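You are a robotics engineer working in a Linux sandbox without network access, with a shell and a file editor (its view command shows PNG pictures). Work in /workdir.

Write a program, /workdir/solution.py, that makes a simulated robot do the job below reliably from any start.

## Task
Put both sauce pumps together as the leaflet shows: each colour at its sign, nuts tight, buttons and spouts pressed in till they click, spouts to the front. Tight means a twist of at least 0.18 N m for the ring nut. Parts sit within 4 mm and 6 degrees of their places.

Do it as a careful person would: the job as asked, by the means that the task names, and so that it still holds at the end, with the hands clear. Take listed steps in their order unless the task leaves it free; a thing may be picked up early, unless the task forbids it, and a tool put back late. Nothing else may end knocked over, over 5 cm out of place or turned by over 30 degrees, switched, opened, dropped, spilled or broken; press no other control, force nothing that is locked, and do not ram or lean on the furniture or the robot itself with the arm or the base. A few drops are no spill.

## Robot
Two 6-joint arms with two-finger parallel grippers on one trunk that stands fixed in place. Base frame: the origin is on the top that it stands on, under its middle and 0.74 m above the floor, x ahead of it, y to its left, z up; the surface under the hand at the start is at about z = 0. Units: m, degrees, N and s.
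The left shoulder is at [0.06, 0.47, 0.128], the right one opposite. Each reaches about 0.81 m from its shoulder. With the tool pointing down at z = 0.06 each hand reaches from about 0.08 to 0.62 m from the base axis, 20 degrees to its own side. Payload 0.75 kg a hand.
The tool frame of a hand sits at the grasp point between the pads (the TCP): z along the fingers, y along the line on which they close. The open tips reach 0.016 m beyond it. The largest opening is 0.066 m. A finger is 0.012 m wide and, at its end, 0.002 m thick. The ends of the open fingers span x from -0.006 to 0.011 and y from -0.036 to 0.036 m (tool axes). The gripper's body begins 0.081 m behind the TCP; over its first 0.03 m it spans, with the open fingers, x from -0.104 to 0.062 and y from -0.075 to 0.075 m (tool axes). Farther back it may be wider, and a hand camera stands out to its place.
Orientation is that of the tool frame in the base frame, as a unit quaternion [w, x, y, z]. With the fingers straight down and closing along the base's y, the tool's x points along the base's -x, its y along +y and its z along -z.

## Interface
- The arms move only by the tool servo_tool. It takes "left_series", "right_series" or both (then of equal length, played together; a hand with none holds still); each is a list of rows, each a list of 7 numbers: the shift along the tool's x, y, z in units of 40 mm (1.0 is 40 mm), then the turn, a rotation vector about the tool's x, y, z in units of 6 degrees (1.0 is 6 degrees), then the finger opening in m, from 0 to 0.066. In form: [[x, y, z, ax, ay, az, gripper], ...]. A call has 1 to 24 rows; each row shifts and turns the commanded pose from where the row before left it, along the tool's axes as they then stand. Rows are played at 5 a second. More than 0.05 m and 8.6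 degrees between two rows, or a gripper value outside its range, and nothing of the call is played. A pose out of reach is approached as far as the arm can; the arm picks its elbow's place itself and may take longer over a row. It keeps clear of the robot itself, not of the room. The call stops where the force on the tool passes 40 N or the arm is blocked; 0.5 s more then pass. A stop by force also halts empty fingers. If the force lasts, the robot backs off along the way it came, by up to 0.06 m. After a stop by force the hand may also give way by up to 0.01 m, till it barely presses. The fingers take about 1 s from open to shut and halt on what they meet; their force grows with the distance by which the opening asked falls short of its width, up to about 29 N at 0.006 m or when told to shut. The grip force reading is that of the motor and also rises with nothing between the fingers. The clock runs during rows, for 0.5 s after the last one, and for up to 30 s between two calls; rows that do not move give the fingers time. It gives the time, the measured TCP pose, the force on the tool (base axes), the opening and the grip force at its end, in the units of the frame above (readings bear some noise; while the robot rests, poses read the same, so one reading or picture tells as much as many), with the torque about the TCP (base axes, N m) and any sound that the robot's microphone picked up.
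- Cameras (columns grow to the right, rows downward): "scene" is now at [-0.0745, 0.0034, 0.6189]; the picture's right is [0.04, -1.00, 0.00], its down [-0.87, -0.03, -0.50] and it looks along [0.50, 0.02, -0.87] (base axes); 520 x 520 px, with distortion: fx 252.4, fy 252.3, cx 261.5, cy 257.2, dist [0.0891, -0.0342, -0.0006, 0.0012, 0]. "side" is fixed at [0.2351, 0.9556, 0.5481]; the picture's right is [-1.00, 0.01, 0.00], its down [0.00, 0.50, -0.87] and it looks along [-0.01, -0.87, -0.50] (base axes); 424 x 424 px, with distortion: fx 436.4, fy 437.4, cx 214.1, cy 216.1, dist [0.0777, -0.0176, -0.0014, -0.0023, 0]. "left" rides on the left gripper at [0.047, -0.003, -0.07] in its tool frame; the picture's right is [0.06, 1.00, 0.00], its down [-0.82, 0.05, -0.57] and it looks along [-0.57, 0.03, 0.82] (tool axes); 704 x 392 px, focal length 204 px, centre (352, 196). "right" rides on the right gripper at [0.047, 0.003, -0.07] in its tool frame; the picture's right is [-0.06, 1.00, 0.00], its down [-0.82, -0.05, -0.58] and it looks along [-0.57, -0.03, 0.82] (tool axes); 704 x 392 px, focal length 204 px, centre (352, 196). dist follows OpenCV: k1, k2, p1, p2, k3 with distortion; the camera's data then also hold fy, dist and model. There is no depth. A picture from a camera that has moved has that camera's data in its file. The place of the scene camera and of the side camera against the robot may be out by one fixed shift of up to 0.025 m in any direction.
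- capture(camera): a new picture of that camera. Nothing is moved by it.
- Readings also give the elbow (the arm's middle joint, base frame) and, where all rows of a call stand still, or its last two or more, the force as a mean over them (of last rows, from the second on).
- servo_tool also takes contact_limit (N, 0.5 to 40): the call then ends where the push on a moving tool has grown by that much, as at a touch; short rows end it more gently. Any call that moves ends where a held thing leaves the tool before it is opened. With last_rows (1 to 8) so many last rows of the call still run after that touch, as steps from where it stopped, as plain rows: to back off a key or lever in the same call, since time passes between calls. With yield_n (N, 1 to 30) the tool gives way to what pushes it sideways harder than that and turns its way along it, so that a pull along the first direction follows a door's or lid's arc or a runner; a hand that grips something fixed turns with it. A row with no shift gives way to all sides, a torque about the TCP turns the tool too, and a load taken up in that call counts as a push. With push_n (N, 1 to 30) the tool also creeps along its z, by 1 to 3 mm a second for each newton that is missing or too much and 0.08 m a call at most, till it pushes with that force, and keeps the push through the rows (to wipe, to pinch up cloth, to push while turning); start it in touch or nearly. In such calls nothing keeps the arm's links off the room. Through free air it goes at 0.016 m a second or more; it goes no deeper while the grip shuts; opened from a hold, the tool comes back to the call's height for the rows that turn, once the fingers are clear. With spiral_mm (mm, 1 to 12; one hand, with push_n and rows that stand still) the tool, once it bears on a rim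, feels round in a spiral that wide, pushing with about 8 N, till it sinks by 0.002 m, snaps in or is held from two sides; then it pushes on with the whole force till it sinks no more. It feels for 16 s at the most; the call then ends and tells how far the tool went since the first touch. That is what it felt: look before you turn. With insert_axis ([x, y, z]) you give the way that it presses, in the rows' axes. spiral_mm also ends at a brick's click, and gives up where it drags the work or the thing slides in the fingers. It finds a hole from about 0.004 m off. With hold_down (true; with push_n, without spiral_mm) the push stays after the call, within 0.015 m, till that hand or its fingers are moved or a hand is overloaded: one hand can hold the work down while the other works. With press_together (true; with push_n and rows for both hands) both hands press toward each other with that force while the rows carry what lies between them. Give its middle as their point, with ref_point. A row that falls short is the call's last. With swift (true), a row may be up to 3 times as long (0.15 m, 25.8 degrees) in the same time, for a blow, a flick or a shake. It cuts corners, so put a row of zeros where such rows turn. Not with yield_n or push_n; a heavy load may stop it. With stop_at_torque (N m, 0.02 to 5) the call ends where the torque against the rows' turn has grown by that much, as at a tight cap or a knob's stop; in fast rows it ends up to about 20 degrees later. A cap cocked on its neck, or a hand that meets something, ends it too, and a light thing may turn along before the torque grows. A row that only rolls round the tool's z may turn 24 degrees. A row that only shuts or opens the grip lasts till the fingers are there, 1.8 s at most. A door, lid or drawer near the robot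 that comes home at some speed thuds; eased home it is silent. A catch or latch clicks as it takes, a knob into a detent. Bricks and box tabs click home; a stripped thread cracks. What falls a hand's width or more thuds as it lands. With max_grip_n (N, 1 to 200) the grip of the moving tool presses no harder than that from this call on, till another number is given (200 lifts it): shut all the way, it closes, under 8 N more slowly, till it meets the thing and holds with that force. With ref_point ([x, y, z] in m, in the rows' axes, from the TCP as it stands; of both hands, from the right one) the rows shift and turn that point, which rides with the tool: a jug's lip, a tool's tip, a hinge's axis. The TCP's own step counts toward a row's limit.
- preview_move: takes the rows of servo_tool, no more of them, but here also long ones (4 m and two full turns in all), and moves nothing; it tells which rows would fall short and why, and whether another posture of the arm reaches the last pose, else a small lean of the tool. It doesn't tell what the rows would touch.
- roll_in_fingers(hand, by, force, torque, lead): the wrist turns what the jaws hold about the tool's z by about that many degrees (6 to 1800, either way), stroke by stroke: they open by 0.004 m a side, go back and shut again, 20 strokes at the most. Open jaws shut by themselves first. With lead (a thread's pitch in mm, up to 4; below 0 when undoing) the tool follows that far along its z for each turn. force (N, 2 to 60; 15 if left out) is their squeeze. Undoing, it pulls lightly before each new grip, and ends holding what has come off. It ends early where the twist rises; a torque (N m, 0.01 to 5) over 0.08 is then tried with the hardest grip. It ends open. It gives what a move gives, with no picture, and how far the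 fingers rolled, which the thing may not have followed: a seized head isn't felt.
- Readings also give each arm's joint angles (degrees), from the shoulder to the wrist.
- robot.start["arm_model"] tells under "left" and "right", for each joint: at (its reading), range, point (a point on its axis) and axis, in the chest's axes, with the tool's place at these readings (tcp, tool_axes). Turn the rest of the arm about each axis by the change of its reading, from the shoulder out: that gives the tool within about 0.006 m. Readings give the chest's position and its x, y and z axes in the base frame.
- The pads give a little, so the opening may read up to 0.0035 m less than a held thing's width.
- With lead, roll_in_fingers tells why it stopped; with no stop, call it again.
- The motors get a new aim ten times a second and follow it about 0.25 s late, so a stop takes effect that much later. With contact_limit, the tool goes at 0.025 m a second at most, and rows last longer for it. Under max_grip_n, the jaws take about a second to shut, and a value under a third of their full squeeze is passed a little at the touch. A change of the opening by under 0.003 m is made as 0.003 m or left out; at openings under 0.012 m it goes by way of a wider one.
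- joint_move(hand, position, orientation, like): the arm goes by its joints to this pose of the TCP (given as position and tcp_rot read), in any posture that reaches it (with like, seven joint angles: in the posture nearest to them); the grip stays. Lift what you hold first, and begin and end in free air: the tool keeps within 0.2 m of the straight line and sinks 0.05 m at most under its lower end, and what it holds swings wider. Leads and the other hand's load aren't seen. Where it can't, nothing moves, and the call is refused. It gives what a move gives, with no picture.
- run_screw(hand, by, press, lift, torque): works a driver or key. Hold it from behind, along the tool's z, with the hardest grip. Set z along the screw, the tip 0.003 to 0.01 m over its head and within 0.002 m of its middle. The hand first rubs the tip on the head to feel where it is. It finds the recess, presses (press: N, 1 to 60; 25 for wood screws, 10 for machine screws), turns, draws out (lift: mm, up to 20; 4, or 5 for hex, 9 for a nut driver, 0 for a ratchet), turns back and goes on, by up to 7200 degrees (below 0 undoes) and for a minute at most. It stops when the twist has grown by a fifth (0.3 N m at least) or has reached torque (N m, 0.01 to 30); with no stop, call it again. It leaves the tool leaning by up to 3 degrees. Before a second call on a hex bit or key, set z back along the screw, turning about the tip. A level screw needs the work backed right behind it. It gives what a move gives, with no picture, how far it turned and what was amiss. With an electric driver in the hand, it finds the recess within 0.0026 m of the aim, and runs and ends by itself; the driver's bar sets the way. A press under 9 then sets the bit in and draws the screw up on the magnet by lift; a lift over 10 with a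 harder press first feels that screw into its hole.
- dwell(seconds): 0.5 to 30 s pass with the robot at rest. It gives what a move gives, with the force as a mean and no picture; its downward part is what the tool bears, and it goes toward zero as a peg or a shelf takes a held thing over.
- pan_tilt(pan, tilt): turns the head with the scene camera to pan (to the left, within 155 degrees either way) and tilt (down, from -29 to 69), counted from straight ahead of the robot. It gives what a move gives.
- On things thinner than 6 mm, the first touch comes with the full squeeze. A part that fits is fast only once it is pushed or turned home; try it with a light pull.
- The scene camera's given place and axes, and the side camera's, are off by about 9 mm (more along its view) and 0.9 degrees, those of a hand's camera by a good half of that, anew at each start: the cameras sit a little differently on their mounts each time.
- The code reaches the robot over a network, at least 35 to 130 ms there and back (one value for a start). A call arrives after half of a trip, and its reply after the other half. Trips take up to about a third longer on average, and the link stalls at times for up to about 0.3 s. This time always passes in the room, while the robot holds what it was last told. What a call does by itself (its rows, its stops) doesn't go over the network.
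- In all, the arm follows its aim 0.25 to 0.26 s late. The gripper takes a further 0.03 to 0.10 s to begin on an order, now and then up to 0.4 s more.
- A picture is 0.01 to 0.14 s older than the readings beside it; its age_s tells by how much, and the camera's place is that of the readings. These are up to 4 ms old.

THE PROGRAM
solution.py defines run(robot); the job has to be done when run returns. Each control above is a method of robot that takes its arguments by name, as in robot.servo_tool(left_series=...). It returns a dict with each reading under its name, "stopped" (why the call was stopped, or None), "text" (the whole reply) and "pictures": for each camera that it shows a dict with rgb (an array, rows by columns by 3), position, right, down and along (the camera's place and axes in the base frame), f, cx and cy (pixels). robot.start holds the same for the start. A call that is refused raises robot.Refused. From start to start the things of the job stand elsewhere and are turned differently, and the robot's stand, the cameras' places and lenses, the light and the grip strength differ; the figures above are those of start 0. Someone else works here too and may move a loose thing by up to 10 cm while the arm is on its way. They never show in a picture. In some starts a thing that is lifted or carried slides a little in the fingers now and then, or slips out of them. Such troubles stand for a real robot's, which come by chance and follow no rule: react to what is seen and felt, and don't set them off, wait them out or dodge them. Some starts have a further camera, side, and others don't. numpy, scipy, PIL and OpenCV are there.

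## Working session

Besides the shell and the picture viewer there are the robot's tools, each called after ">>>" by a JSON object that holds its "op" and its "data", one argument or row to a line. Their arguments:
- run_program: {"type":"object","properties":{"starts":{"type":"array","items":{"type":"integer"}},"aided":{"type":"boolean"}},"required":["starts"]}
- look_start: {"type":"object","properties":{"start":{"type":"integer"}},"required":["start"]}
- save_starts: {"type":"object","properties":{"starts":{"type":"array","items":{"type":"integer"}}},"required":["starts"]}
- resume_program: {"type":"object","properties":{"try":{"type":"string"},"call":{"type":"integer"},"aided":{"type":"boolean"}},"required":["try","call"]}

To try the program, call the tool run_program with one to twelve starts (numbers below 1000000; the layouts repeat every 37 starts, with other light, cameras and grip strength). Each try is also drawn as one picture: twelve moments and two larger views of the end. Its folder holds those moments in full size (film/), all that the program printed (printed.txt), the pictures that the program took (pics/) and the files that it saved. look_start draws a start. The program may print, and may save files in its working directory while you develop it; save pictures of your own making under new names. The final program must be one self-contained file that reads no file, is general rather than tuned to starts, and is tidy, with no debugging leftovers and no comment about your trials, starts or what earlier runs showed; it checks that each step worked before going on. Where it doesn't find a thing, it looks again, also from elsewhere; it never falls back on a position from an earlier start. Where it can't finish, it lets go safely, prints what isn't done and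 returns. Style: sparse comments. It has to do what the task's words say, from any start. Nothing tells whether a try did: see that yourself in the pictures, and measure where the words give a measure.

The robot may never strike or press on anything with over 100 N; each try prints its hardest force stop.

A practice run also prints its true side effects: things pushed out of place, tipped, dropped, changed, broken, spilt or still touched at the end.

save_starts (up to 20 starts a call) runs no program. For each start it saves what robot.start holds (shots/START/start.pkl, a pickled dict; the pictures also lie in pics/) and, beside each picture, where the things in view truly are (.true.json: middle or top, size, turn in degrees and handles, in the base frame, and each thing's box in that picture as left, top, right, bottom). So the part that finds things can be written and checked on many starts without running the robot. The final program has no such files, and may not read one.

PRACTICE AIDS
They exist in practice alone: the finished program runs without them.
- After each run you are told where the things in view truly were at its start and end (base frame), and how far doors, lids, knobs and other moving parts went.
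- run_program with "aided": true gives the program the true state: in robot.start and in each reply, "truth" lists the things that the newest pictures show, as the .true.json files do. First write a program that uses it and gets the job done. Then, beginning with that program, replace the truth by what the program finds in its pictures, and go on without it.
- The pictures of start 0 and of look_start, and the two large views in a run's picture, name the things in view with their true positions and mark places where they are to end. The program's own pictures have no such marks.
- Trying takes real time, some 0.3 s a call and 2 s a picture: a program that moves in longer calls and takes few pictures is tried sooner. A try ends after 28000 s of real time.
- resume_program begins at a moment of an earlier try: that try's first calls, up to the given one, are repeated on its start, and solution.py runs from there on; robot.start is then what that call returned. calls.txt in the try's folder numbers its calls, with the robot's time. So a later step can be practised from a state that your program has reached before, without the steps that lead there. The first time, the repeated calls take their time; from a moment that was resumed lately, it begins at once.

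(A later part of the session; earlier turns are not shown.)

>>> {"op": "run_program", "data": {
  "starts": [118,120,121,122,123,124,125],
  "aided": false
}}

```text
start 118: the program ran to its end; ended at 1251 s after 660 calls; force stops 0; side effects: none; picture: runs/044_start118/film.png
truly, at the start (base frame, m): sauce stand middle [0.246, -0.086, 0.071], turned 168.0 degrees; pump barrel middle [0.36, 0.169, 0.054], turned -109.0 degrees; valve ball middle [0.309, 0.071, 0.016], turned -126.0 degrees; pump spring middle [0.362, 0.294, 0.025], turned -71.0 degrees; red plunger middle [0.299, -0.544, 0.032], turned -14.0 degrees; pump barrel middle [0.446, -0.325, 0.054], turned 115.0 degrees; valve ball middle [0.207, -0.277, 0.008], turned -8.0 degrees; pump spring middle [0.473, -0.541, 0.025], turned -113.0 degrees; yellow plunger middle [0.421, 0.13, 0.04], turned -88.0 degrees; ring nut middle [0.292, 0.233, 0.022], turned -88.0 degrees; red pump button middle [0.296, 0.167, 0.022], turned 168.0 degrees; spout middle [0.392, 0.073, 0.044], turned -88.0 degrees; ring nut middle [0.31, -0.328, 0.022], turned -90.0 degrees; yellow pump button middle [0.31, -0.405, 0.022], turned -90.0 degrees; spout middle [0.404, -0.491, 0.044], turned -90.0 degrees; grey parts tray middle [0.35, 0.16, 0.015], turned -88.0 degrees
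truly, at the end (base frame, m): sauce stand middle [0.246, -0.086, 0.071], turned 168.0 degrees; pump barrel middle [0.184, -0.088, 0.107], turned -149.0 degrees; valve ball middle [0.184, -0.088, 0.073], turned 170.0 degrees; red plunger middle [0.302, -0.113, 0.153], turned 61.0 degrees; pump barrel middle [0.302, -0.112, 0.107], turned 167.0 degrees; yellow plunger middle [0.184, -0.088, 0.153], turned -117.0 degrees; ring nut middle [0.184, -0.088, 0.143], turned 115.0 degrees; red pump button middle [0.302, -0.113, 0.188], turned -153.0 degrees; spout middle [0.203, 0.002, 0.162], turned 169.0 degrees; ring nut middle [0.302, -0.113, 0.143], turned -117.0 degrees; yellow pump button middle [0.184, -0.088, 0.188], turned -27.0 degrees; spout middle [0.319, -0.022, 0.162], turned 170.0 degrees; purple parts tray middle [0.365, -0.403, 0.015], turned -90.0 degrees; grey parts tray middle [0.35, 0.16, 0.015], turned -88.0 degrees; sauce pump leaflet middle [0.606, 0.264, 0.133], turned -90.0 degrees
Trying again: the yellow button is not where it was
Both pumps are put together.

start 120: the program ran to its end; ended at 1089 s after 580 calls; force stops 0; side effects: none; picture: runs/044_start120/film.png
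truly, at the start (base frame, m): sauce stand middle [0.298, -0.066, 0.071], turned 92.0 degrees; pump barrel middle [0.41, 0.298, 0.054], turned -90.0 degrees; valve ball middle [0.346, 0.247, 0.016], turned -35.0 degrees; pump spring middle [0.237, 0.125, 0.033], turned 145.0 degrees; red plunger middle [0.38, -0.321, 0.04], turned 14.0 degrees; pump barrel middle [0.413, -0.376, 0.054], turned -120.0 degrees; valve ball middle [0.462, -0.589, 0.008], turned 124.0 degrees; pump spring middle [0.301, -0.456, 0.033], turned -37.0 degrees; yellow plunger middle [0.337, 0.298, 0.04], turned -102.0 degrees; ring nut middle [0.268, 0.285, 0.022], turned -120.0 degrees; red pump button middle [0.285, 0.208, 0.022], turned -90.0 degrees; spout middle [0.379, 0.122, 0.044], turned -90.0 degrees; ring nut middle [0.29, -0.294, 0.022], turned -84.0 degrees; yellow pump button middle [0.298, -0.37, 0.022], turned -84.0 degrees; spout middle [0.401, -0.446, 0.044], turned -84.0 degrees; purple parts tray middle [0.352, -0.363, 0.015], turned -84.0 degrees
truly, at the end (base frame, m): sauce stand middle [0.298, -0.066, 0.071], turned 92.0 degrees; pump barrel middle [0.281, -0.006, 0.107], turned -121.0 degrees; valve ball middle [0.281, -0.006, 0.073], turned -24.0 degrees; pump spring middle [0.28, -0.006, 0.096], turned 151.0 degrees; red plunger middle [0.285, -0.126, 0.153], turned 51.0 degrees; pump barrel middle [0.285, -0.127, 0.107], turned -98.0 degrees; valve ball middle [0.285, -0.127, 0.073], turned -124.0 degrees; pump spring middle [0.285, -0.126, 0.096], turned 15.0 degrees; yellow plunger middle [0.281, -0.007, 0.153], turned -140.0 degrees; ring nut middle [0.281, -0.006, 0.143], turned -143.0 degrees; red pump button middle [0.285, -0.126, 0.188], turned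 -45.0 degrees; spout middle [0.373, -0.003, 0.162], turned 91.0 degrees; ring nut middle [0.285, -0.126, 0.143], turned 9.0 degrees; yellow pump button middle [0.281, -0.007, 0.188], turned -107.0 degrees; spout middle [0.377, -0.123, 0.162], turned 92.0 degrees; purple parts tray middle [0.352, -0.363, 0.015], turned -84.0 degrees
Both pumps are put together.

start 121: the program ran to its end; ended at 1297 s after 661 calls; force stops 0; side effects: none; picture: runs/044_start121/film.png
truly, at the start (base frame, m): sauce stand middle [0.24, 0.017, 0.071], turned 34.0 degrees; pump barrel middle [0.44, 0.404, 0.054], turned -156.0 degrees; valve ball middle [0.334, 0.196, 0.008], turned -148.0 degrees; pump spring middle [0.243, 0.332, 0.033], turned 44.0 degrees; red plunger middle [0.326, -0.316, 0.04], turned -79.0 degrees; pump barrel middle [0.351, -0.234, 0.054], turned -75.0 degrees; valve ball middle [0.407, -0.364, 0.016], turned -23.0 degrees; pump spring middle [0.407, -0.268, 0.033], turned -101.0 degrees; yellow plunger middle [0.347, 0.346, 0.04], turned -17.0 degrees; ring nut middle [0.296, 0.405, 0.022], turned -94.0 degrees; red pump button middle [0.294, 0.265, 0.022], turned -34.0 degrees; spout middle [0.377, 0.236, 0.044], turned -94.0 degrees; ring nut middle [0.294, -0.196, 0.022], turned -101.0 degrees; yellow pump button middle [0.279, -0.272, 0.022], turned -101.0 degrees; spout middle [0.355, -0.374, 0.044], turned -101.0 degrees; purple parts tray middle [0.333, -0.28, 0.015], turned -101.0 degrees
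truly, at the end (base frame, m): sauce stand middle [0.24, 0.017, 0.071], turned 34.0 degrees; pump barrel middle [0.28, 0.063, 0.107], turned 135.0 degrees; valve ball middle [0.28, 0.063, 0.073], turned -5.0 degrees; pump spring middle [0.28, 0.063, 0.096], turned 13.0 degrees; red plunger middle [0.181, -0.004, 0.153], turned -75.0 degrees; pump barrel middle [0.182, -0.004, 0.107], turned -73.0 degrees; pump spring middle [0.182, -0.004, 0.096], turned -62.0 degrees; yellow plunger middle [0.28, 0.063, 0.153], turned -60.0 degrees; ring nut middle [0.281, 0.063, 0.143], turned -84.0 degrees; red pump button middle [0.181, -0.004, 0.188], turned -57.0 degrees; spout middle [0.332, -0.013, 0.162], turned 34.0 degrees; ring nut middle [0.182, -0.004, 0.143], turned 130.0 degrees; yellow pump button middle [0.28, 0.063, 0.188], turned -35.0 degrees; spout middle [0.233, -0.08, 0.162], turned 34.0 degrees; grey parts tray middle [0.345, 0.327, 0.015], turned -94.0 degrees; purple parts tray middle [0.333, -0.281, 0.015], turned -101.0 degrees
Trying again: the spring has left the fingers
Both pumps are put together.

start 122: the program ran to its end; ended at 1077 s after 588 calls; force stops 0; side effects: none; picture: runs/044_start122/film.png
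truly, at the start (base frame, m): sauce stand middle [0.257, 0.027, 0.071], turned 81.0 degrees; pump barrel middle [0.372, 0.387, 0.054], turned -5.0 degrees; valve ball middle [0.216, 0.356, 0.008], turned 11.0 degrees; pump spring middle [0.397, 0.317, 0.033], turned -71.0 degrees; red plunger middle [0.35, -0.291, 0.04], turned -114.0 degrees; pump barrel middle [0.406, -0.291, 0.054], turned 31.0 degrees; valve ball middle [0.351, -0.185, 0.016], turned 111.0 degrees; pump spring middle [0.475, -0.254, 0.025], turned -33.0 degrees; yellow plunger middle [0.365, 0.268, 0.04], turned 169.0 degrees; ring nut middle [0.299, 0.403, 0.022], turned -97.0 degrees; red pump button middle [0.289, 0.327, 0.022], turned -97.0 degrees; spout middle [0.373, 0.23, 0.044], turned -97.0 degrees; ring nut middle [0.285, -0.185, 0.022], turned -90.0 degrees; yellow pump button middle [0.267, -0.267, 0.022], turned -150.0 degrees; spout middle [0.38, -0.348, 0.044], turned -90.0 degrees; grey parts tray middle [0.344, 0.322, 0.015], turned -97.0 degrees
truly, at the end (base frame, m): sauce stand middle [0.257, 0.027, 0.071], turned 81.0 degrees; pump barrel middle [0.251, 0.088, 0.107], turned -40.0 degrees; valve ball middle [0.251, 0.088, 0.073], turned 34.0 degrees; pump spring middle [0.25, 0.088, 0.096], turned -156.0 degrees; red plunger middle [0.233, -0.03, 0.153], turned -115.0 degrees; pump barrel middle [0.233, -0.031, 0.107], turned 35.0 degrees; valve ball middle [0.233, -0.031, 0.073], turned -66.0 degrees; pump spring middle [0.233, -0.031, 0.096], turned 35.0 degrees; yellow plunger middle [0.251, 0.088, 0.153], turned -156.0 degrees; ring nut middle [0.251, 0.089, 0.143], turned -85.0 degrees; red pump button middle [0.233, -0.03, 0.188], turned -97.0 degrees; spout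 middle [0.342, 0.075, 0.162], turned 82.0 degrees; ring nut middle [0.233, -0.03, 0.143], turned 5.0 degrees; yellow pump button middle [0.251, 0.088, 0.188], turned -68.0 degrees; spout middle [0.324, -0.045, 0.162], turned 80.0 degrees; grey parts tray middle [0.344, 0.322, 0.015], turned -97.0 degrees
Both pumps are put together.

start 123: the program ran to its end; ended at 1129 s after 577 calls; force stops 0; side effects: none; picture: runs/044_start123/film.png
truly, at the start (base frame, m): sauce stand middle [0.251, -0.07, 0.071], turned -8.0 degrees; pump barrel middle [0.412, 0.338, 0.054], turned -31.0 degrees; valve ball middle [0.226, 0.193, 0.019], turned 68.0 degrees; pump spring middle [0.322, 0.231, 0.033], turned 166.0 degrees; red plunger middle [0.475, -0.337, 0.032], turned 114.0 degrees; pump barrel middle [0.43, -0.236, 0.054], turned 98.0 degrees; pump spring middle [0.332, -0.326, 0.033], turned -129.0 degrees; yellow plunger middle [0.384, 0.262, 0.04], turned 67.0 degrees; ring nut middle [0.287, 0.354, 0.022], turned -89.0 degrees; red pump button middle [0.289, 0.277, 0.022], turned -89.0 degrees; spout middle [0.385, 0.193, 0.044], turned -89.0 degrees; ring nut middle [0.282, -0.245, 0.022], turned -92.0 degrees; yellow pump button middle [0.28, -0.322, 0.022], turned -92.0 degrees; spout middle [0.372, -0.41, 0.044], turned -92.0 degrees; purple parts tray middle [0.335, -0.321, 0.015], turned -92.0 degrees; grey parts tray middle [0.344, 0.281, 0.015], turned -89.0 degrees
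truly, at the end (base frame, m): sauce stand middle [0.251, -0.07, 0.071], turned -8.0 degrees; pump barrel middle [0.193, -0.046, 0.107], turned -86.0 degrees; valve ball middle [0.193, -0.046, 0.073], turned 80.0 degrees; pump spring middle [0.194, -0.046, 0.096], turned 146.0 degrees; red plunger middle [0.194, -0.046, 0.153], turned 171.0 degrees; pump barrel middle [0.313, -0.062, 0.107], turned 144.0 degrees; yellow plunger middle [0.313, -0.062, 0.153], turned 44.0 degrees; ring nut middle [0.194, -0.046, 0.143], turned 126.0 degrees; red pump button middle [0.194, -0.046, 0.188], turned -107.0 degrees; spout middle [0.182, -0.138, 0.162], turned -7.0 degrees; ring nut middle [0.313, -0.063, 0.143], turned 25.0 degrees; yellow pump button middle [0.313, -0.062, 0.188], turned -62.0 degrees; spout middle [0.3, -0.154, 0.162], turned -9.0 degrees; purple parts tray middle [0.335, -0.321, 0.015], turned -92.0 degrees; grey parts tray middle [0.344, 0.281, 0.015], turned -89.0 degrees; sauce pump leaflet middle [0.604, 0.377, 0.133], turned -94.0 degrees
Both pumps are put together.

start 124: the program ran to its end; ended at 1056 s after 564 calls; force stops 0; side effects: none; picture: runs/044_start124/film.png
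truly, at the start (base frame, m): sauce stand middle [0.242, 0.008, 0.071], turned -173.0 degrees; pump barrel middle [0.365, 0.424, 0.054], turned -91.0 degrees; valve ball middle [0.199, 0.362, 0.016], turned 94.0 degrees; pump spring middle [0.343, 0.371, 0.033], turned -9.0 degrees; red plunger middle [0.282, -0.29, 0.04], turned 160.0 degrees; pump barrel middle [0.353, -0.218, 0.054], turned -90.0 degrees; valve ball middle [0.413, -0.367, 0.008], turned -27.0 degrees; pump spring middle [0.287, -0.24, 0.033], turned -179.0 degrees; yellow plunger middle [0.302, 0.439, 0.04], turned -115.0 degrees; ring nut middle [0.24, 0.414, 0.022], turned -91.0 degrees; red pump button middle [0.238, 0.337, 0.022], turned -91.0 degrees; spout middle [0.33, 0.248, 0.044], turned -91.0 degrees; ring nut middle [0.228, -0.23, 0.022], turned -90.0 degrees; yellow pump button middle [0.227, -0.307, 0.022], turned -90.0 degrees; spout middle [0.321, -0.394, 0.044], turned -90.0 degrees; grey parts tray middle [0.293, 0.337, 0.015], turned -91.0 degrees
truly, at the end (base frame, m): sauce stand middle [0.242, 0.008, 0.071], turned -173.0 degrees; pump barrel middle [0.303, 0.0, 0.107], turned -141.0 degrees; pump spring middle [0.303, 0.0, 0.096], turned -45.0 degrees; red plunger middle [0.303, 0.001, 0.153], turned -178.0 degrees; pump barrel middle [0.184, -0.013, 0.107], turned -56.0 degrees; pump spring middle [0.184, -0.013, 0.096], turned -150.0 degrees; yellow plunger middle [0.184, -0.014, 0.153], turned -175.0 degrees; ring nut middle [0.303, 0.0, 0.143], turned 5.0 degrees; red pump button middle [0.303, 0.001, 0.188], turned -2.0 degrees; spout middle [0.292, 0.091, 0.162], turned -172.0 degrees; ring nut middle [0.184, -0.014, 0.143], turned -94.0 degrees; yellow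 pump button middle [0.184, -0.014, 0.188], turned -67.0 degrees; spout middle [0.173, 0.078, 0.162], turned -173.0 degrees; grey parts tray middle [0.293, 0.338, 0.015], turned -91.0 degrees; purple parts tray middle [0.282, -0.306, 0.015], turned -90.0 degrees; sauce pump leaflet middle [0.562, 0.359, 0.133], turned -90.0 degrees
Both pumps are put together.

start 125: the program ran to its end; ended at 1296 s after 685 calls; force stops 0; side effects: none; picture: runs/044_start125/film.png
truly, at the start (base frame, m): sauce stand middle [0.296, -0.025, 0.071], turned 47.0 degrees; pump barrel middle [0.35, 0.246, 0.054], turned -34.0 degrees; valve ball middle [0.457, 0.272, 0.019], turned 122.0 degrees; pump spring middle [0.179, 0.374, 0.013], turned 80.0 degrees; red plunger middle [0.474, -0.408, 0.032], turned 71.0 degrees; pump barrel middle [0.401, -0.237, 0.054], turned -92.0 degrees; valve ball middle [0.381, -0.33, 0.016], turned -111.0 degrees; pump spring middle [0.346, -0.225, 0.033], turned 137.0 degrees; yellow plunger middle [0.355, 0.324, 0.04], turned -50.0 degrees; ring nut middle [0.295, 0.354, 0.022], turned -99.0 degrees; red pump button middle [0.282, 0.278, 0.022], turned -99.0 degrees; spout middle [0.361, 0.178, 0.044], turned -99.0 degrees; ring nut middle [0.275, -0.247, 0.022], turned -92.0 degrees; yellow pump button middle [0.262, -0.342, 0.022], turned -10.0 degrees; spout middle [0.365, -0.412, 0.044], turned -92.0 degrees; grey parts tray middle [0.337, 0.271, 0.015], turned -99.0 degrees
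truly, at the end (base frame, m): sauce stand middle [0.296, -0.025, 0.071], turned 46.0 degrees; pump barrel middle [0.326, 0.029, 0.107], turned -40.0 degrees; valve ball middle [0.326, 0.029, 0.073], turned 174.0 degrees; pump spring middle [0.326, 0.029, 0.096], turned 90.0 degrees; red plunger middle [0.243, -0.059, 0.153], turned 130.0 degrees; pump barrel middle [0.243, -0.059, 0.107], turned -48.0 degrees; valve ball middle [0.243, -0.059, 0.073], turned -142.0 degrees; pump spring middle [0.243, -0.059, 0.096], turned -169.0 degrees; yellow plunger middle [0.326, 0.029, 0.153], turned -94.0 degrees; ring nut middle [0.326, 0.029, 0.143], turned -87.0 degrees; red pump button middle [0.243, -0.059, 0.188], turned -84.0 degrees; spout middle [0.393, -0.035, 0.162], turned 46.0 degrees; ring nut middle [0.243, -0.058, 0.143], turned -71.0 degrees; yellow pump button middle [0.326, 0.029, 0.188], turned 102.0 degrees; spout middle [0.31, -0.122, 0.162], turned 46.0 degrees; purple parts tray middle [0.328, -0.323, 0.015], turned -92.0 degrees
Trying again: the spring is not where it was
Both pumps are put together.
```

>>> {"op": "run_program", "data": {
  "starts": [126,127,128,129,130,131,136],
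  "aided": false
}}

```text
start 126: the program ran to its end; ended at 1362 s after 712 calls; force stops 0; side effects: none; picture: runs/045_start126/film.png
truly, at the start (base frame, m): sauce stand middle [0.274, 0.003, 0.071], turned 178.0 degrees; pump barrel middle [0.418, 0.343, 0.054], turned 61.0 degrees; valve ball middle [0.244, 0.221, 0.016], turned 136.0 degrees; pump spring middle [0.346, 0.351, 0.033], turned -164.0 degrees; red plunger middle [0.351, -0.167, 0.04], turned -138.0 degrees; pump barrel middle [0.411, -0.16, 0.054], turned -80.0 degrees; valve ball middle [0.118, -0.27, 0.008], turned 54.0 degrees; pump spring middle [0.434, -0.226, 0.033], turned -179.0 degrees; yellow plunger middle [0.151, 0.288, 0.01], turned 58.0 degrees; ring nut middle [0.282, 0.389, 0.022], turned -89.0 degrees; red pump button middle [0.263, 0.287, 0.022], turned -7.0 degrees; spout middle [0.379, 0.228, 0.043], turned -89.0 degrees; ring nut middle [0.29, -0.194, 0.022], turned -80.0 degrees; yellow pump button middle [0.286, -0.282, 0.022], turned -54.0 degrees; spout middle [0.41, -0.339, 0.044], turned -80.0 degrees; grey parts tray middle [0.339, 0.315, 0.015], turned -89.0 degrees
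truly, at the end (base frame, m): sauce stand middle [0.274, 0.003, 0.071], turned 178.0 degrees; valve ball middle [0.213, -0.01, 0.073], turned 0.0 degrees; pump spring middle [0.213, -0.01, 0.096], turned 149.0 degrees; red plunger middle [0.332, -0.014, 0.153], turned -124.0 degrees; valve ball middle [0.333, -0.015, 0.073], turned -68.0 degrees; pump spring middle [0.334, -0.015, 0.096], turned -151.0 degrees; yellow plunger middle [0.213, -0.01, 0.153], turned 166.0 degrees; ring nut middle [0.213, -0.01, 0.143], turned 122.0 degrees; red pump button middle [0.332, -0.014, 0.188], turned -73.0 degrees; spout middle [0.336, 0.078, 0.162], turned 178.0 degrees; ring nut middle [0.333, -0.014, 0.143], turned -105.0 degrees; yellow pump button middle [0.213, -0.01, 0.188], turned 16.0 degrees; spout middle [0.216, 0.082, 0.162], turned 178.0 degrees; grey parts tray middle [0.339, 0.315, 0.015], turned -89.0 degrees; purple parts tray middle [0.357, -0.259, 0.015], turned -81.0 degrees; sauce pump leaflet middle [0.58, 0.399, 0.133], turned -91.0 degrees
Trying again: the barrel has left the fingers
Both pumps are put together.

start 127: the program ran to its end; ended at 1124 s after 585 calls; force stops 0; side effects: none; picture: runs/045_start127/film.png
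truly, at the start (base frame, m): sauce stand middle [0.246, -0.034, 0.071], turned 11.0 degrees; pump barrel middle [0.357, 0.363, 0.054], turned -29.0 degrees; valve ball middle [0.5, 0.066, 0.008], turned -87.0 degrees; pump spring middle [0.36, 0.29, 0.033], turned 47.0 degrees; red plunger middle [0.339, -0.339, 0.04], turned -18.0 degrees; pump barrel middle [0.361, -0.207, 0.054], turned 58.0 degrees; valve ball middle [0.457, -0.427, 0.008], turned 110.0 degrees; pump spring middle [0.394, -0.302, 0.033], turned 86.0 degrees; yellow plunger middle [0.41, 0.232, 0.04], turned -93.0 degrees; ring nut middle [0.291, 0.346, 0.022], turned -93.0 degrees; red pump button middle [0.287, 0.246, 0.022], turned -121.0 degrees; spout middle [0.376, 0.178, 0.044], turned -93.0 degrees; ring nut middle [0.287, -0.222, 0.022], turned -94.0 degrees; yellow pump button middle [0.282, -0.298, 0.022], turned -94.0 degrees; spout middle [0.37, -0.391, 0.044], turned -94.0 degrees; grey parts tray middle [0.342, 0.268, 0.015], turned -93.0 degrees
truly, at the end (base frame, m): sauce stand middle [0.246, -0.034, 0.071], turned 11.0 degrees; pump barrel middle [0.184, -0.031, 0.107], turned -83.0 degrees; valve ball middle [0.184, -0.031, 0.073], turned -140.0 degrees; red plunger middle [0.184, -0.031, 0.153], turned -24.0 degrees; pump barrel middle [0.302, -0.008, 0.107], turned 83.0 degrees; valve ball middle [0.302, -0.008, 0.073], turned -169.0 degrees; pump spring middle [0.183, -0.031, 0.096], turned 127.0 degrees; yellow plunger middle [0.302, -0.008, 0.153], turned -86.0 degrees; ring nut middle [0.184, -0.031, 0.143], turned -102.0 degrees; red pump button middle [0.184, -0.031, 0.188], turned -157.0 degrees; spout middle [0.203, -0.121, 0.162], turned 12.0 degrees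; ring nut middle [0.302, -0.008, 0.143], turned -51.0 degrees; yellow pump button middle [0.302, -0.008, 0.188], turned -64.0 degrees; spout middle [0.32, -0.098, 0.162], turned 11.0 degrees; purple parts tray middle [0.337, -0.3, 0.015], turned -94.0 degrees; grey parts tray middle [0.342, 0.268, 0.015], turned -93.0 degrees
Both pumps are put together.

start 128: the program ran to its end; ended at 1056 s after 565 calls; force stops 0; side effects: none; picture: runs/045_start128/film.png
truly, at the start (base frame, m): sauce stand middle [0.238, 0.028, 0.071], turned -10.0 degrees; pump barrel middle [0.432, 0.311, 0.054], turned -55.0 degrees; valve ball middle [0.209, 0.363, 0.008], turned 164.0 degrees; pump spring middle [0.373, 0.222, 0.033], turned -107.0 degrees; red plunger middle [0.375, -0.312, 0.04], turned 15.0 degrees; pump barrel middle [0.503, -0.32, 0.046], turned -161.0 degrees; valve ball middle [0.311, -0.443, 0.008], turned -86.0 degrees; pump spring middle [0.413, -0.177, 0.033], turned 3.0 degrees; yellow plunger middle [0.353, 0.328, 0.04], turned -162.0 degrees; ring nut middle [0.285, 0.337, 0.022], turned -88.0 degrees; red pump button middle [0.288, 0.26, 0.022], turned -88.0 degrees; spout middle [0.386, 0.178, 0.044], turned -88.0 degrees; ring nut middle [0.294, -0.242, 0.022], turned 122.0 degrees; yellow pump button middle [0.299, -0.312, 0.022], turned -73.0 degrees; spout middle [0.414, -0.368, 0.044], turned -73.0 degrees; purple parts tray middle [0.351, -0.295, 0.015], turned -73.0 degrees
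truly, at the end (base frame, m): sauce stand middle [0.238, 0.028, 0.071], turned -10.0 degrees; pump barrel middle [0.182, 0.053, 0.107], turned -106.0 degrees; valve ball middle [0.3, 0.031, 0.073], turned 72.0 degrees; pump spring middle [0.3, 0.031, 0.096], turned -86.0 degrees; red plunger middle [0.182, 0.054, 0.153], turned 65.0 degrees; pump barrel middle [0.3, 0.031, 0.107], turned -116.0 degrees; pump spring middle [0.183, 0.054, 0.096], turned 15.0 degrees; yellow plunger middle [0.3, 0.031, 0.153], turned 171.0 degrees; ring nut middle [0.3, 0.032, 0.143], turned -120.0 degrees; red pump button middle [0.182, 0.054, 0.188], turned -114.0 degrees; spout middle [0.166, -0.037, 0.162], turned -9.0 degrees; ring nut middle [0.182, 0.054, 0.143], turned 89.0 degrees; yellow pump button middle [0.3, 0.031, 0.188], turned -73.0 degrees; spout middle [0.283, -0.058, 0.162], turned -10.0 degrees; purple parts tray middle [0.351, -0.295, 0.015], turned -74.0 degrees; grey parts tray middle [0.345, 0.26, 0.015], turned -86.0 degrees
Both pumps are put together.

start 129: the program ran to its end; ended at 1068 s after 555 calls; force stops 0; side effects: none; picture: runs/045_start129/film.png
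truly, at the start (base frame, m): sauce stand middle [0.226, 0.041, 0.071], turned -163.0 degrees; pump barrel middle [0.371, 0.284, 0.054], turned 42.0 degrees; valve ball middle [0.411, 0.177, 0.008], turned 25.0 degrees; pump spring middle [0.302, 0.395, 0.033], turned 73.0 degrees; red plunger middle [0.355, -0.246, 0.04], turned -30.0 degrees; pump barrel middle [0.326, -0.171, 0.054], turned -94.0 degrees; valve ball middle [0.384, -0.378, 0.019], turned -9.0 degrees; pump spring middle [0.296, -0.24, 0.033], turned 17.0 degrees; yellow plunger middle [0.293, 0.173, 0.032], turned 178.0 degrees; ring nut middle [0.235, 0.385, 0.022], turned -90.0 degrees; red pump button middle [0.244, 0.31, 0.022], turned 109.0 degrees; spout middle [0.329, 0.222, 0.044], turned -90.0 degrees; ring nut middle [0.245, -0.172, 0.022], turned -101.0 degrees; yellow pump button middle [0.231, -0.248, 0.022], turned -101.0 degrees; spout middle [0.308, -0.35, 0.044], turned -101.0 degrees; yellow t-shirt middle [0.518, 0.017, 0.038], its own corners (two of the hem, then the upper outer ends) [[0.603, 0.006, 0.002], [0.513, -0.01, 0.002], [0.5, 0.117, 0.001], [0.575, -0.058, 0.002]], the middle of its top edge [0.429, 0.077, 0.001], 17% lying open
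truly, at the end (base frame, m): sauce stand middle [0.226, 0.041, 0.071], turned -163.0 degrees; pump barrel middle [0.288, 0.045, 0.107], turned -13.0 degrees; valve ball middle [0.288, 0.045, 0.073], turned -149.0 degrees; pump spring middle [0.288, 0.045, 0.096], turned 17.0 degrees; red plunger middle [0.287, 0.045, 0.153], turned 0.0 degrees; pump barrel middle [0.172, 0.01, 0.107], turned -93.0 degrees; valve ball middle [0.172, 0.01, 0.073], turned -131.0 degrees; pump spring middle [0.172, 0.01, 0.096], turned 67.0 degrees; yellow plunger middle [0.172, 0.01, 0.153], turned 180.0 degrees; ring nut middle [0.288, 0.044, 0.143], turned -176.0 degrees; red pump button middle [0.287, 0.045, 0.188], turned 86.0 degrees; spout middle [0.261, 0.132, 0.162], turned -163.0 degrees; ring nut middle [0.173, 0.01, 0.143], turned -126.0 degrees; yellow pump button middle [0.172, 0.01, 0.188], turned -101.0 degrees; spout middle [0.147, 0.098, 0.162], turned -165.0 degrees; grey parts tray middle [0.29, 0.31, 0.015], turned -90.0 degrees
Both pumps are put together.

start 130: the program ran to its end; ended at 1268 s after 714 calls; force stops 0; side effects: none; picture: runs/045_start130/film.png
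truly, at the start (base frame, m): sauce stand middle [0.228, 0.105, 0.071], turned 22.0 degrees; pump barrel middle [0.358, 0.498, 0.046], turned -144.0 degrees; valve ball middle [0.233, 0.321, 0.016], turned 71.0 degrees; pump spring middle [0.443, 0.377, 0.033], turned 163.0 degrees; red plunger middle [0.534, -0.343, 0.01], turned -109.0 degrees; pump barrel middle [0.352, -0.128, 0.054], turned 166.0 degrees; valve ball middle [0.237, -0.345, 0.008], turned 115.0 degrees; pump spring middle [0.346, -0.216, 0.033], turned 97.0 degrees; yellow plunger middle [0.297, 0.27, 0.04], turned -56.0 degrees; ring nut middle [0.285, 0.435, 0.022], turned -90.0 degrees; red pump button middle [0.285, 0.358, 0.022], turned -90.0 degrees; spout middle [0.379, 0.272, 0.044], turned -90.0 degrees; ring nut middle [0.283, -0.125, 0.022], turned -91.0 degrees; yellow pump button middle [0.281, -0.202, 0.022], turned -91.0 degrees; spout middle [0.374, -0.289, 0.044], turned -91.0 degrees; grey parts tray middle [0.34, 0.36, 0.015], turned -90.0 degrees
truly, at the end (base frame, m): sauce stand middle [0.228, 0.105, 0.071], turned 22.0 degrees; pump barrel middle [0.278, 0.142, 0.107], turned 132.0 degrees; valve ball middle [0.278, 0.142, 0.073], turned 35.0 degrees; pump spring middle [0.277, 0.142, 0.096], turned 130.0 degrees; red plunger middle [0.167, 0.097, 0.153], turned 43.0 degrees; pump barrel middle [0.167, 0.097, 0.107], turned -167.0 degrees; yellow plunger middle [0.278, 0.142, 0.153], turned -67.0 degrees; ring nut middle [0.279, 0.141, 0.143], turned -99.0 degrees; red pump button middle [0.167, 0.097, 0.188], turned -127.0 degrees; spout middle [0.313, 0.056, 0.162], turned 23.0 degrees; ring nut middle [0.167, 0.097, 0.143], turned -110.0 degrees; yellow pump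 button middle [0.278, 0.142, 0.188], turned -12.0 degrees; spout middle [0.201, 0.011, 0.162], turned 21.0 degrees; grey parts tray middle [0.345, 0.359, 0.015], turned -89.0 degrees; purple parts tray middle [0.336, -0.201, 0.015], turned -91.0 degrees; sauce pump leaflet middle [0.6, 0.479, 0.133], turned -91.0 degrees
Both pumps are put together.

start 131: the program ran to its end; ended at 1253 s after 653 calls; force stops 0; side effects: none; picture: runs/045_start131/film.png
truly, at the start (base frame, m): sauce stand middle [0.252, 0.027, 0.071], turned 152.0 degrees; pump barrel middle [0.384, 0.388, 0.054], turned 64.0 degrees; valve ball middle [0.162, 0.313, 0.008], turned 65.0 degrees; pump spring middle [0.281, 0.444, 0.025], turned -176.0 degrees; red plunger middle [0.425, -0.173, 0.032], turned -141.0 degrees; pump barrel middle [0.324, -0.197, 0.054], turned -123.0 degrees; pump spring middle [0.202, -0.378, 0.033], turned 130.0 degrees; yellow plunger middle [0.309, 0.294, 0.04], turned -113.0 degrees; ring nut middle [0.239, 0.369, 0.022], turned -90.0 degrees; red pump button middle [0.224, 0.297, 0.022], turned 104.0 degrees; spout middle [0.334, 0.207, 0.044], turned -90.0 degrees; ring nut middle [0.23, -0.2, 0.022], turned -90.0 degrees; yellow pump button middle [0.23, -0.277, 0.022], turned -90.0 degrees; spout middle [0.325, -0.363, 0.044], turned -90.0 degrees; grey parts tray middle [0.294, 0.295, 0.015], turned -90.0 degrees; yellow t-shirt middle [0.518, 0.017, 0.038], its own corners (two of the hem, then the upper outer ends) [[0.603, 0.006, 0.002], [0.513, -0.01, 0.002], [0.5, 0.117, 0.001], [0.575, -0.058, 0.002]], the middle of its top edge [0.429, 0.078, 0.001], 17% lying open
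truly, at the end (base frame, m): sauce stand middle [0.252, 0.027, 0.071], turned 152.0 degrees; pump barrel middle [0.192, 0.042, 0.107], turned -13.0 degrees; valve ball middle [0.192, 0.042, 0.073], turned -6.0 degrees; pump spring middle [0.192, 0.041, 0.096], turned 111.0 degrees; red plunger middle [0.297, -0.014, 0.153], turned -111.0 degrees; pump barrel middle [0.297, -0.014, 0.107], turned -99.0 degrees; pump spring middle [0.297, -0.014, 0.096], turned -90.0 degrees; yellow plunger middle [0.192, 0.042, 0.153], turned -153.0 degrees; ring nut middle [0.191, 0.042, 0.143], turned -123.0 degrees; red pump button middle [0.297, -0.014, 0.188], turned 101.0 degrees; spout middle [0.233, 0.124, 0.162], turned 154.0 degrees; ring nut middle [0.298, -0.014, 0.143], turned -113.0 degrees; yellow pump button middle [0.192, 0.042, 0.188], turned -2.0 degrees; spout middle [0.34, 0.068, 0.162], turned 153.0 degrees; grey parts tray middle [0.294, 0.295, 0.015], turned -90.0 degrees; purple parts tray middle [0.285, -0.275, 0.015], turned -90.0 degrees
Trying again: the red button is not where it was
Both pumps are put together.

start 136: the program ran to its end; ended at 1225 s after 640 calls; force stops 0; side effects: none; picture: runs/045_start136/film.png
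truly, at the start (base frame, m): sauce stand middle [0.297, -0.107, 0.071], turned -88.0 degrees; pump barrel middle [0.293, 0.163, 0.054], turned -70.0 degrees; valve ball middle [0.197, 0.095, 0.016], turned 13.0 degrees; pump spring middle [0.376, 0.148, 0.033], turned 7.0 degrees; red plunger middle [0.323, -0.467, 0.04], turned 45.0 degrees; pump barrel middle [0.381, -0.357, 0.054], turned -99.0 degrees; pump spring middle [0.351, -0.412, 0.033], turned -102.0 degrees; yellow plunger middle [0.338, 0.259, 0.04], turned -171.0 degrees; ring nut middle [0.211, 0.255, 0.022], turned 9.0 degrees; red pump button middle [0.237, 0.165, 0.022], turned -86.0 degrees; spout middle [0.337, 0.086, 0.044], turned -86.0 degrees; ring nut middle [0.255, -0.351, 0.022], turned -99.0 degrees; yellow pump button middle [0.243, -0.427, 0.022], turned -99.0 degrees; spout middle [0.323, -0.526, 0.044], turned -99.0 degrees; grey parts tray middle [0.292, 0.171, 0.015], turned -86.0 degrees; yellow t-shirt middle [0.518, -0.133, 0.038], its own corners (two of the hem, then the upper outer ends) [[0.603, -0.144, 0.002], [0.513, -0.16, 0.002], [0.5, -0.033, 0.001], [0.575, -0.208, 0.002]], the middle of its top edge [0.429, -0.073, 0.001], 17% lying open
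truly, at the end (base frame, m): sauce stand middle [0.307, -0.085, 0.071], turned -79.0 degrees; pump barrel middle [0.31, -0.024, 0.107], turned -71.0 degrees; valve ball middle [0.31, -0.024, 0.073], turned -119.0 degrees; pump spring middle [0.31, -0.024, 0.096], turned 19.0 degrees; red plunger middle [0.31, -0.024, 0.153], turned 8.0 degrees; pump barrel middle [0.333, -0.141, 0.107], turned -82.0 degrees; pump spring middle [0.332, -0.14, 0.096], turned -104.0 degrees; yellow plunger middle [0.332, -0.141, 0.153], turned -145.0 degrees; ring nut middle [0.311, -0.024, 0.143], turned 22.0 degrees; red pump button middle [0.31, -0.024, 0.188], turned -94.0 degrees; spout middle [0.22, -0.04, 0.162], turned -81.0 degrees; ring nut middle [0.333, -0.141, 0.143], turned -123.0 degrees; yellow pump button middle [0.332, -0.141, 0.188], turned -17.0 degrees; spout middle [0.242, -0.159, 0.162], turned -79.0 degrees; purple parts tray middle [0.298, -0.433, 0.015], turned -99.0 degrees; grey parts tray middle [0.292, 0.171, 0.015], turned -86.0 degrees
Trying again: the stand is not where it was
Both pumps are put together.
```

```bash
cd /workdir; ls runs/045_start136/film; cat runs/045_start136/printed.txt; awk '{printf "%s:%s:%s ", $1,$2,substr($4,1,1)}' runs/045_start136/calls.txt | cut -c1-7000; ls runs/045_start136/pics | grep png | tr '\n' ' ' | sed 's/.png//g; s/_left/L/g; s/_right/R/g'
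```

```text
00_0s.png
01_39s.png
02_75s.png
03_117s.png
04_199s.png
05_294s.png
06_420s.png
07_582s.png
08_801s.png
09_944s.png
10_1104s.png
11_1225s.png
Trying again: the stand is not where it was
Both pumps are put together.
1:0.9:j 2:4.7:s 3:5.5:j 4:8.3:s 5:11.2:s 6:11.3:c 7:14.5:s 8:14.7:c 9:16.7:s 10:16.8:c 11:19.4:s 12:19.5:c 13:23.0:s 14:23.1:c 15:26.5:s 16:26.6:c 17:32.1:s 18:32.2:c 19:35.8:s 20:35.9:c 21:39.2:s 22:39.3:c 23:42.7:s 24:42.8:c 25:46.2:s 26:46.4:c 27:49.4:s 28:49.5:c 29:52.1:s 30:52.2:c 31:55.7:s 32:55.8:c 33:58.4:s 34:58.5:c 35:61.5:s 36:61.6:c 37:64.0:s 38:64.2:c 39:66.8:s 40:69.6:s 41:69.7:c 42:73.0:s 43:73.1:c 44:75.1:s 45:75.2:c 46:77.9:s 47:78.0:c 48:81.4:s 49:81.5:c 50:84.9:s 51:85.0:c 52:90.6:s 53:90.7:c 54:94.3:s 55:94.4:c 56:97.7:s 57:97.8:c 58:101.3:s 59:101.4:c 60:104.8:s 61:105.0:c 62:108.0:s 63:108.1:c 64:110.7:s 65:110.8:c 66:114.3:s 67:114.4:c 68:117.0:s 69:117.1:c 70:120.2:s 71:120.3:c 72:122.7:s 73:122.8:c 74:125.5:s 75:156.3:j 76:159.5:s 77:159.6:c 78:161.7:s 79:161.8:c 80:164.6:s 81:165.4:j 82:167.1:s 83:168.5:s 84:169.9:s 85:170.0:c 86:173.1:s 87:173.2:c 88:176.9:s 89:177.1:c 90:178.1:j 91:180.3:s 92:181.7:s 93:181.8:c 94:184.5:s 95:184.6:c 96:189.0:s 97:190.2:s 98:192.8:s 99:192.9:c 100:198.3:s 101:199.2:j 102:202.0:s 103:202.1:c 104:204.4:s 105:204.5:c 106:207.2:s 107:208.6:s 108:208.8:c 109:211.8:s 110:212.0:c 111:215.8:s 112:215.9:c 113:216.8:j 114:219.1:s 115:220.5:s 116:220.6:c 117:223.2:s 118:223.3:c 119:227.6:s 120:228.8:s 121:231.4:s 122:231.5:c 123:243.2:s 124:243.3:c 125:245.4:s 126:245.5:c 127:248.3:s 128:249.2:j 129:250.6:s 130:252.4:s 131:255.4:s 132:260.5:s 133:260.6:c 134:263.2:s 135:267.6:s 136:268.4:j 137:271.2:s 138:271.4:c 139:274.6:s 140:274.7:c 141:276.8:s 142:276.9:c 143:280.1:s 144:280.2:c 145:283.3:s 146:283.4:c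 147:287.6:s 148:287.8:c 149:288.6:j 150:294.1:s 151:294.1:c 152:297.8:s 153:297.9:c 154:300.9:s 155:301.1:c 156:304.1:s 157:304.2:c 158:305.1:j 159:309.3:s 160:309.4:c 161:313.1:s 162:313.2:c 163:315.8:s 164:315.9:c 165:319.7:s 166:319.9:c 167:322.1:s 168:322.2:c 169:323.1:j 170:326.3:s 171:326.4:c 172:329.2:s 173:329.3:c 174:333.6:s 175:334.5:j 176:338.3:s 177:338.4:c 178:339.3:j 179:341.5:s 180:342.9:s 181:344.4:s 182:345.8:s 183:347.9:s 184:350.5:s 185:352.7:s 186:352.8:c 187:362.0:s 188:362.1:c 189:364.2:s 190:364.3:c 191:367.0:s 192:368.4:s 193:371.4:s 194:372.6:j 195:378.4:s 196:380.0:s 197:380.1:c 198:381.1:j 199:383.3:s 200:384.5:s 201:387.1:s 202:390.8:s 203:391.0:c 204:398.0:s 205:401.6:s 206:401.7:c 207:403.8:s 208:403.9:c 209:406.6:s 210:408.1:s 211:408.2:c 212:411.3:s 213:411.4:c 214:412.8:j 215:416.7:s 216:416.8:c 217:418.0:j 218:420.2:s 219:421.6:s 220:421.8:c 221:424.8:s 222:427.0:s 223:428.2:s 224:430.9:s 225:436.4:s 226:436.5:c 227:438.8:j 228:443.0:s 229:446.0:s 230:446.1:c 231:448.2:s 232:448.3:c 233:451.0:s 234:451.8:j 235:453.3:s 236:454.7:s 237:454.8:c 238:457.9:s 239:458.0:c 240:462.5:s 241:462.6:c 242:463.8:j 243:466.1:s 244:467.5:s 245:468.9:s 246:470.4:s 247:470.5:c 248:473.2:s 249:475.4:s 250:476.7:s 251:479.3:s 252:481.5:s 253:481.6:c 254:487.1:s 255:491.1:s 256:491.2:c 257:493.3:s 258:493.4:c 259:496.2:s 260:497.7:s 261:497.8:c 262:500.9:s 263:501.0:c 264:502.3:j 265:507.4:s 266:507.5:c 267:508.4:j 268:510.7:s 269:512.1:s 270:513.5:s 271:513.6:c 272:516.2:s 273:516.3:c 274:518.8:s 275:520.1:s 276:522.7:s 277:522.9:c 278:528.8:s 279:529.6:j 280:532.4:s 281:532.5:c 282:534.6:s 283:534.7:c 284:537.2:s 285:538.0:j 286:539.5:s 287:541.0:s 288:542.5:s 289:542.6:c 290:545.7:s 291:545.8:c 292:551.6:s 293:551.7:c 294:552.7:j 295:554.9:s 296:556.3:s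 297:556.5:c 298:559.0:s 299:559.1:c 300:561.4:s 301:563.0:s 302:565.7:s 303:565.8:c 304:572.7:s 305:573.6:j 306:577.2:s 307:577.3:c 308:579.4:s 309:579.5:c 310:582.2:s 311:583.0:j 312:584.4:s 313:585.8:s 314:586.0:c 315:589.2:s 316:589.3:c 317:593.7:s 318:593.8:c 319:594.8:j 320:598.6:s 321:598.8:c 322:601.3:s 323:601.4:c 324:602.3:j 325:603.7:s 326:606.0:s 327:607.2:s 328:610.0:s 329:610.1:c 330:615.6:s 331:618.7:s 332:618.8:c 333:620.9:s 334:621.8:j 335:623.2:s 336:623.3:c 337:625.8:s 338:627.2:s 339:628.6:s 340:628.7:c 341:631.9:s 342:632.0:c 343:636.8:s 344:636.9:c 345:637.9:j 346:642.4:s 347:643.8:s 348:643.9:c 349:646.6:s 350:646.7:c 351:647.6:j 352:649.0:s 353:651.5:s 354:652.7:s 355:655.3:s 356:655.4:c 357:658.1:s 358:658.2:c 359:660.8:s 360:661.6:j 361:663.0:s 362:665.4:s 363:668.5:s 364:670.3:s 365:677.1:s 366:679.2:s 367:680.0:j 368:684.8:s 369:685.7:j 370:687.1:s 371:689.1:s 372:695.5:s 373:697.2:s 374:698.0:j 375:702.8:s 376:703.6:j 377:705.1:s 378:707.9:s 379:713.9:s 380:715.9:s 381:716.7:j 382:721.6:s 383:722.4:j 384:723.8:s 385:725.2:s 386:727.4:s 387:734.9:s 388:736.5:s 389:737.3:j 390:742.1:s 391:744.4:s 392:751.2:s 393:753.3:s 394:754.1:j 395:758.9:s 396:759.8:j 397:761.2:s 398:763.2:s 399:770.4:s 400:771.6:s 401:772.5:j 402:777.4:s 403:778.2:j 404:779.6:s 405:781.8:s 406:789.5:s 407:791.5:s 408:792.4:j 409:797.2:s 410:798.0:j 411:799.4:s 412:801.4:s 413:806.7:s 414:808.7:s 415:809.5:j 416:814.4:s 417:815.2:j 418:816.6:s 419:818.6:s 420:820.8:s 421:821.8:s 422:822.7:s 423:823.5:s 424:824.3:s 425:825.2:s 426:826.0:s 427:826.8:s 428:827.6:s 429:829.7:s 430:830.5:j 431:833.1:s 432:833.2:c 433:836.4:s 434:836.5:c 435:839.0:s 436:841.5:s 437:844.5:s 438:846.7:s 439:853.1:s 440:854.3:s 441:855.1:j 442:860.0:s 443:860.8:j 444:862.2:s 445:864.4:s 446:871.7:s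 447:872.9:s 448:873.7:j 449:878.6:s 450:879.5:j 451:881.0:s 452:883.0:s 453:891.0:s 454:892.2:s 455:893.1:j 456:898.0:s 457:898.8:j 458:900.2:s 459:902.7:s 460:908.7:s 461:910.7:s 462:911.6:j 463:916.5:s 464:918.7:s 465:926.0:s 466:927.2:s 467:928.0:j 468:933.0:s 469:933.8:j 470:935.2:s 471:937.2:s 472:944.4:s 473:945.6:s 474:946.5:j 475:951.3:s 476:952.1:j 477:953.7:s 478:955.9:s 479:961.1:s 480:963.4:s 481:964.2:j 482:969.1:s 483:971.1:s 484:977.3:s 485:978.3:s 486:979.2:s 487:980.0:s 488:980.8:s 489:981.7:s 490:982.6:s 491:983.4:s 492:984.2:s 493:986.3:s 494:987.1:j 495:989.7:s 496:989.8:c 497:995.0:s 498:998.6:s 499:998.8:c 500:1000.8:s 501:1000.9:c 502:1003.6:s 503:1004.5:j 504:1006.0:s 505:1007.4:s 506:1007.5:c 507:1010.6:s 508:1010.7:c 509:1014.6:s 510:1014.7:c 511:1015.7:j 512:1018.9:s 513:1020.3:s 514:1021.8:s 515:1021.9:c 516:1024.4:s 517:1024.5:c 518:1025.6:s 519:1026.6:s 520:1027.6:s 521:1029.0:s 522:1030.3:s 523:1032.9:s 524:1033.0:c 525:1037.7:s 526:1040.8:s 527:1040.9:c 528:1043.3:s 529:1043.4:c 530:1046.0:s 531:1046.9:j 532:1048.3:s 533:1049.8:s 534:1049.9:c 535:1052.9:s 536:1053.0:c 537:1058.0:s 538:1058.1:c 539:1059.1:j 540:1061.3:s 541:1062.7:s 542:1062.8:c 543:1065.6:s 544:1065.7:c 545:1066.8:s 546:1068.2:s 547:1069.4:s 548:1072.1:s 549:1072.2:c 550:1076.5:s 551:1077.4:j 552:1082.8:s 553:1084.0:s 554:1084.1:c 555:1086.2:s 556:1086.3:c 557:1089.1:s 558:1090.5:s 559:1090.6:c 560:1093.7:s 561:1093.8:c 562:1100.0:s 563:1104.2:s 564:1104.3:c 565:1105.5:j 566:1109.3:s 567:1110.7:s 568:1112.2:s 569:1113.0:j 570:1114.5:s 571:1115.9:s 572:1116.0:c 573:1118.9:s 574:1119.0:c 575:1120.5:s 576:1123.2:s 577:1123.2:c 578:1127.9:s 579:1130.9:s 580:1131.0:c 581:1133.2:s 582:1133.3:c 583:1136.0:s 584:1136.8:j 585:1138.3:s 586:1139.7:s 587:1141.1:s 588:1141.2:c 589:1144.3:s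 590:1144.4:
000L 000R 000_scene 000_side 008L 010L 013L 015L 018L 020L 023L 025L 028L 030L 033L 035L 038L 040L 043L 045L 048L 052R 054R 057R 059R 062R 064R 067R 069R 072R 074R 077R 079R 082R 084R 087R 089R 091R 097L 099L 106L 108L 111L 115L 117L 122L 127R 129R 132R 135R 137R 141R 144R 148R 151R 153R 161R 166L 169L 171L 173L 175L 177L 181L 183L 185L 187L 190L 193L 195L 197L 199L 202L 204L 209R 219R 221R 223R 231R 237R 241L 243L 246L 248L 251L 256L 262L 267R 269R 274R 276R 278R 285R 291R 294L 297L 300L 302L 305L 310L 312L 317L 321R 323R 329R 331R 334R 338R 340R 344R 348L 350L 356L 358L 360L 363L 365L 371L 375R 379R 383R 385R 387R 391R 393R 400R 402R 480R 482R 547R 551L 553L 558L 560L 562L 567L 569L 576L 579R 581R 587R 589R 591R 595R 597R 602R 607L 609L 612L 614L 618L 626L 628L 631L 634R 636R 642R 644R 646R 651R 653R 662R 664R 666R 673R 675R 678R 682R 684R 690R 
```

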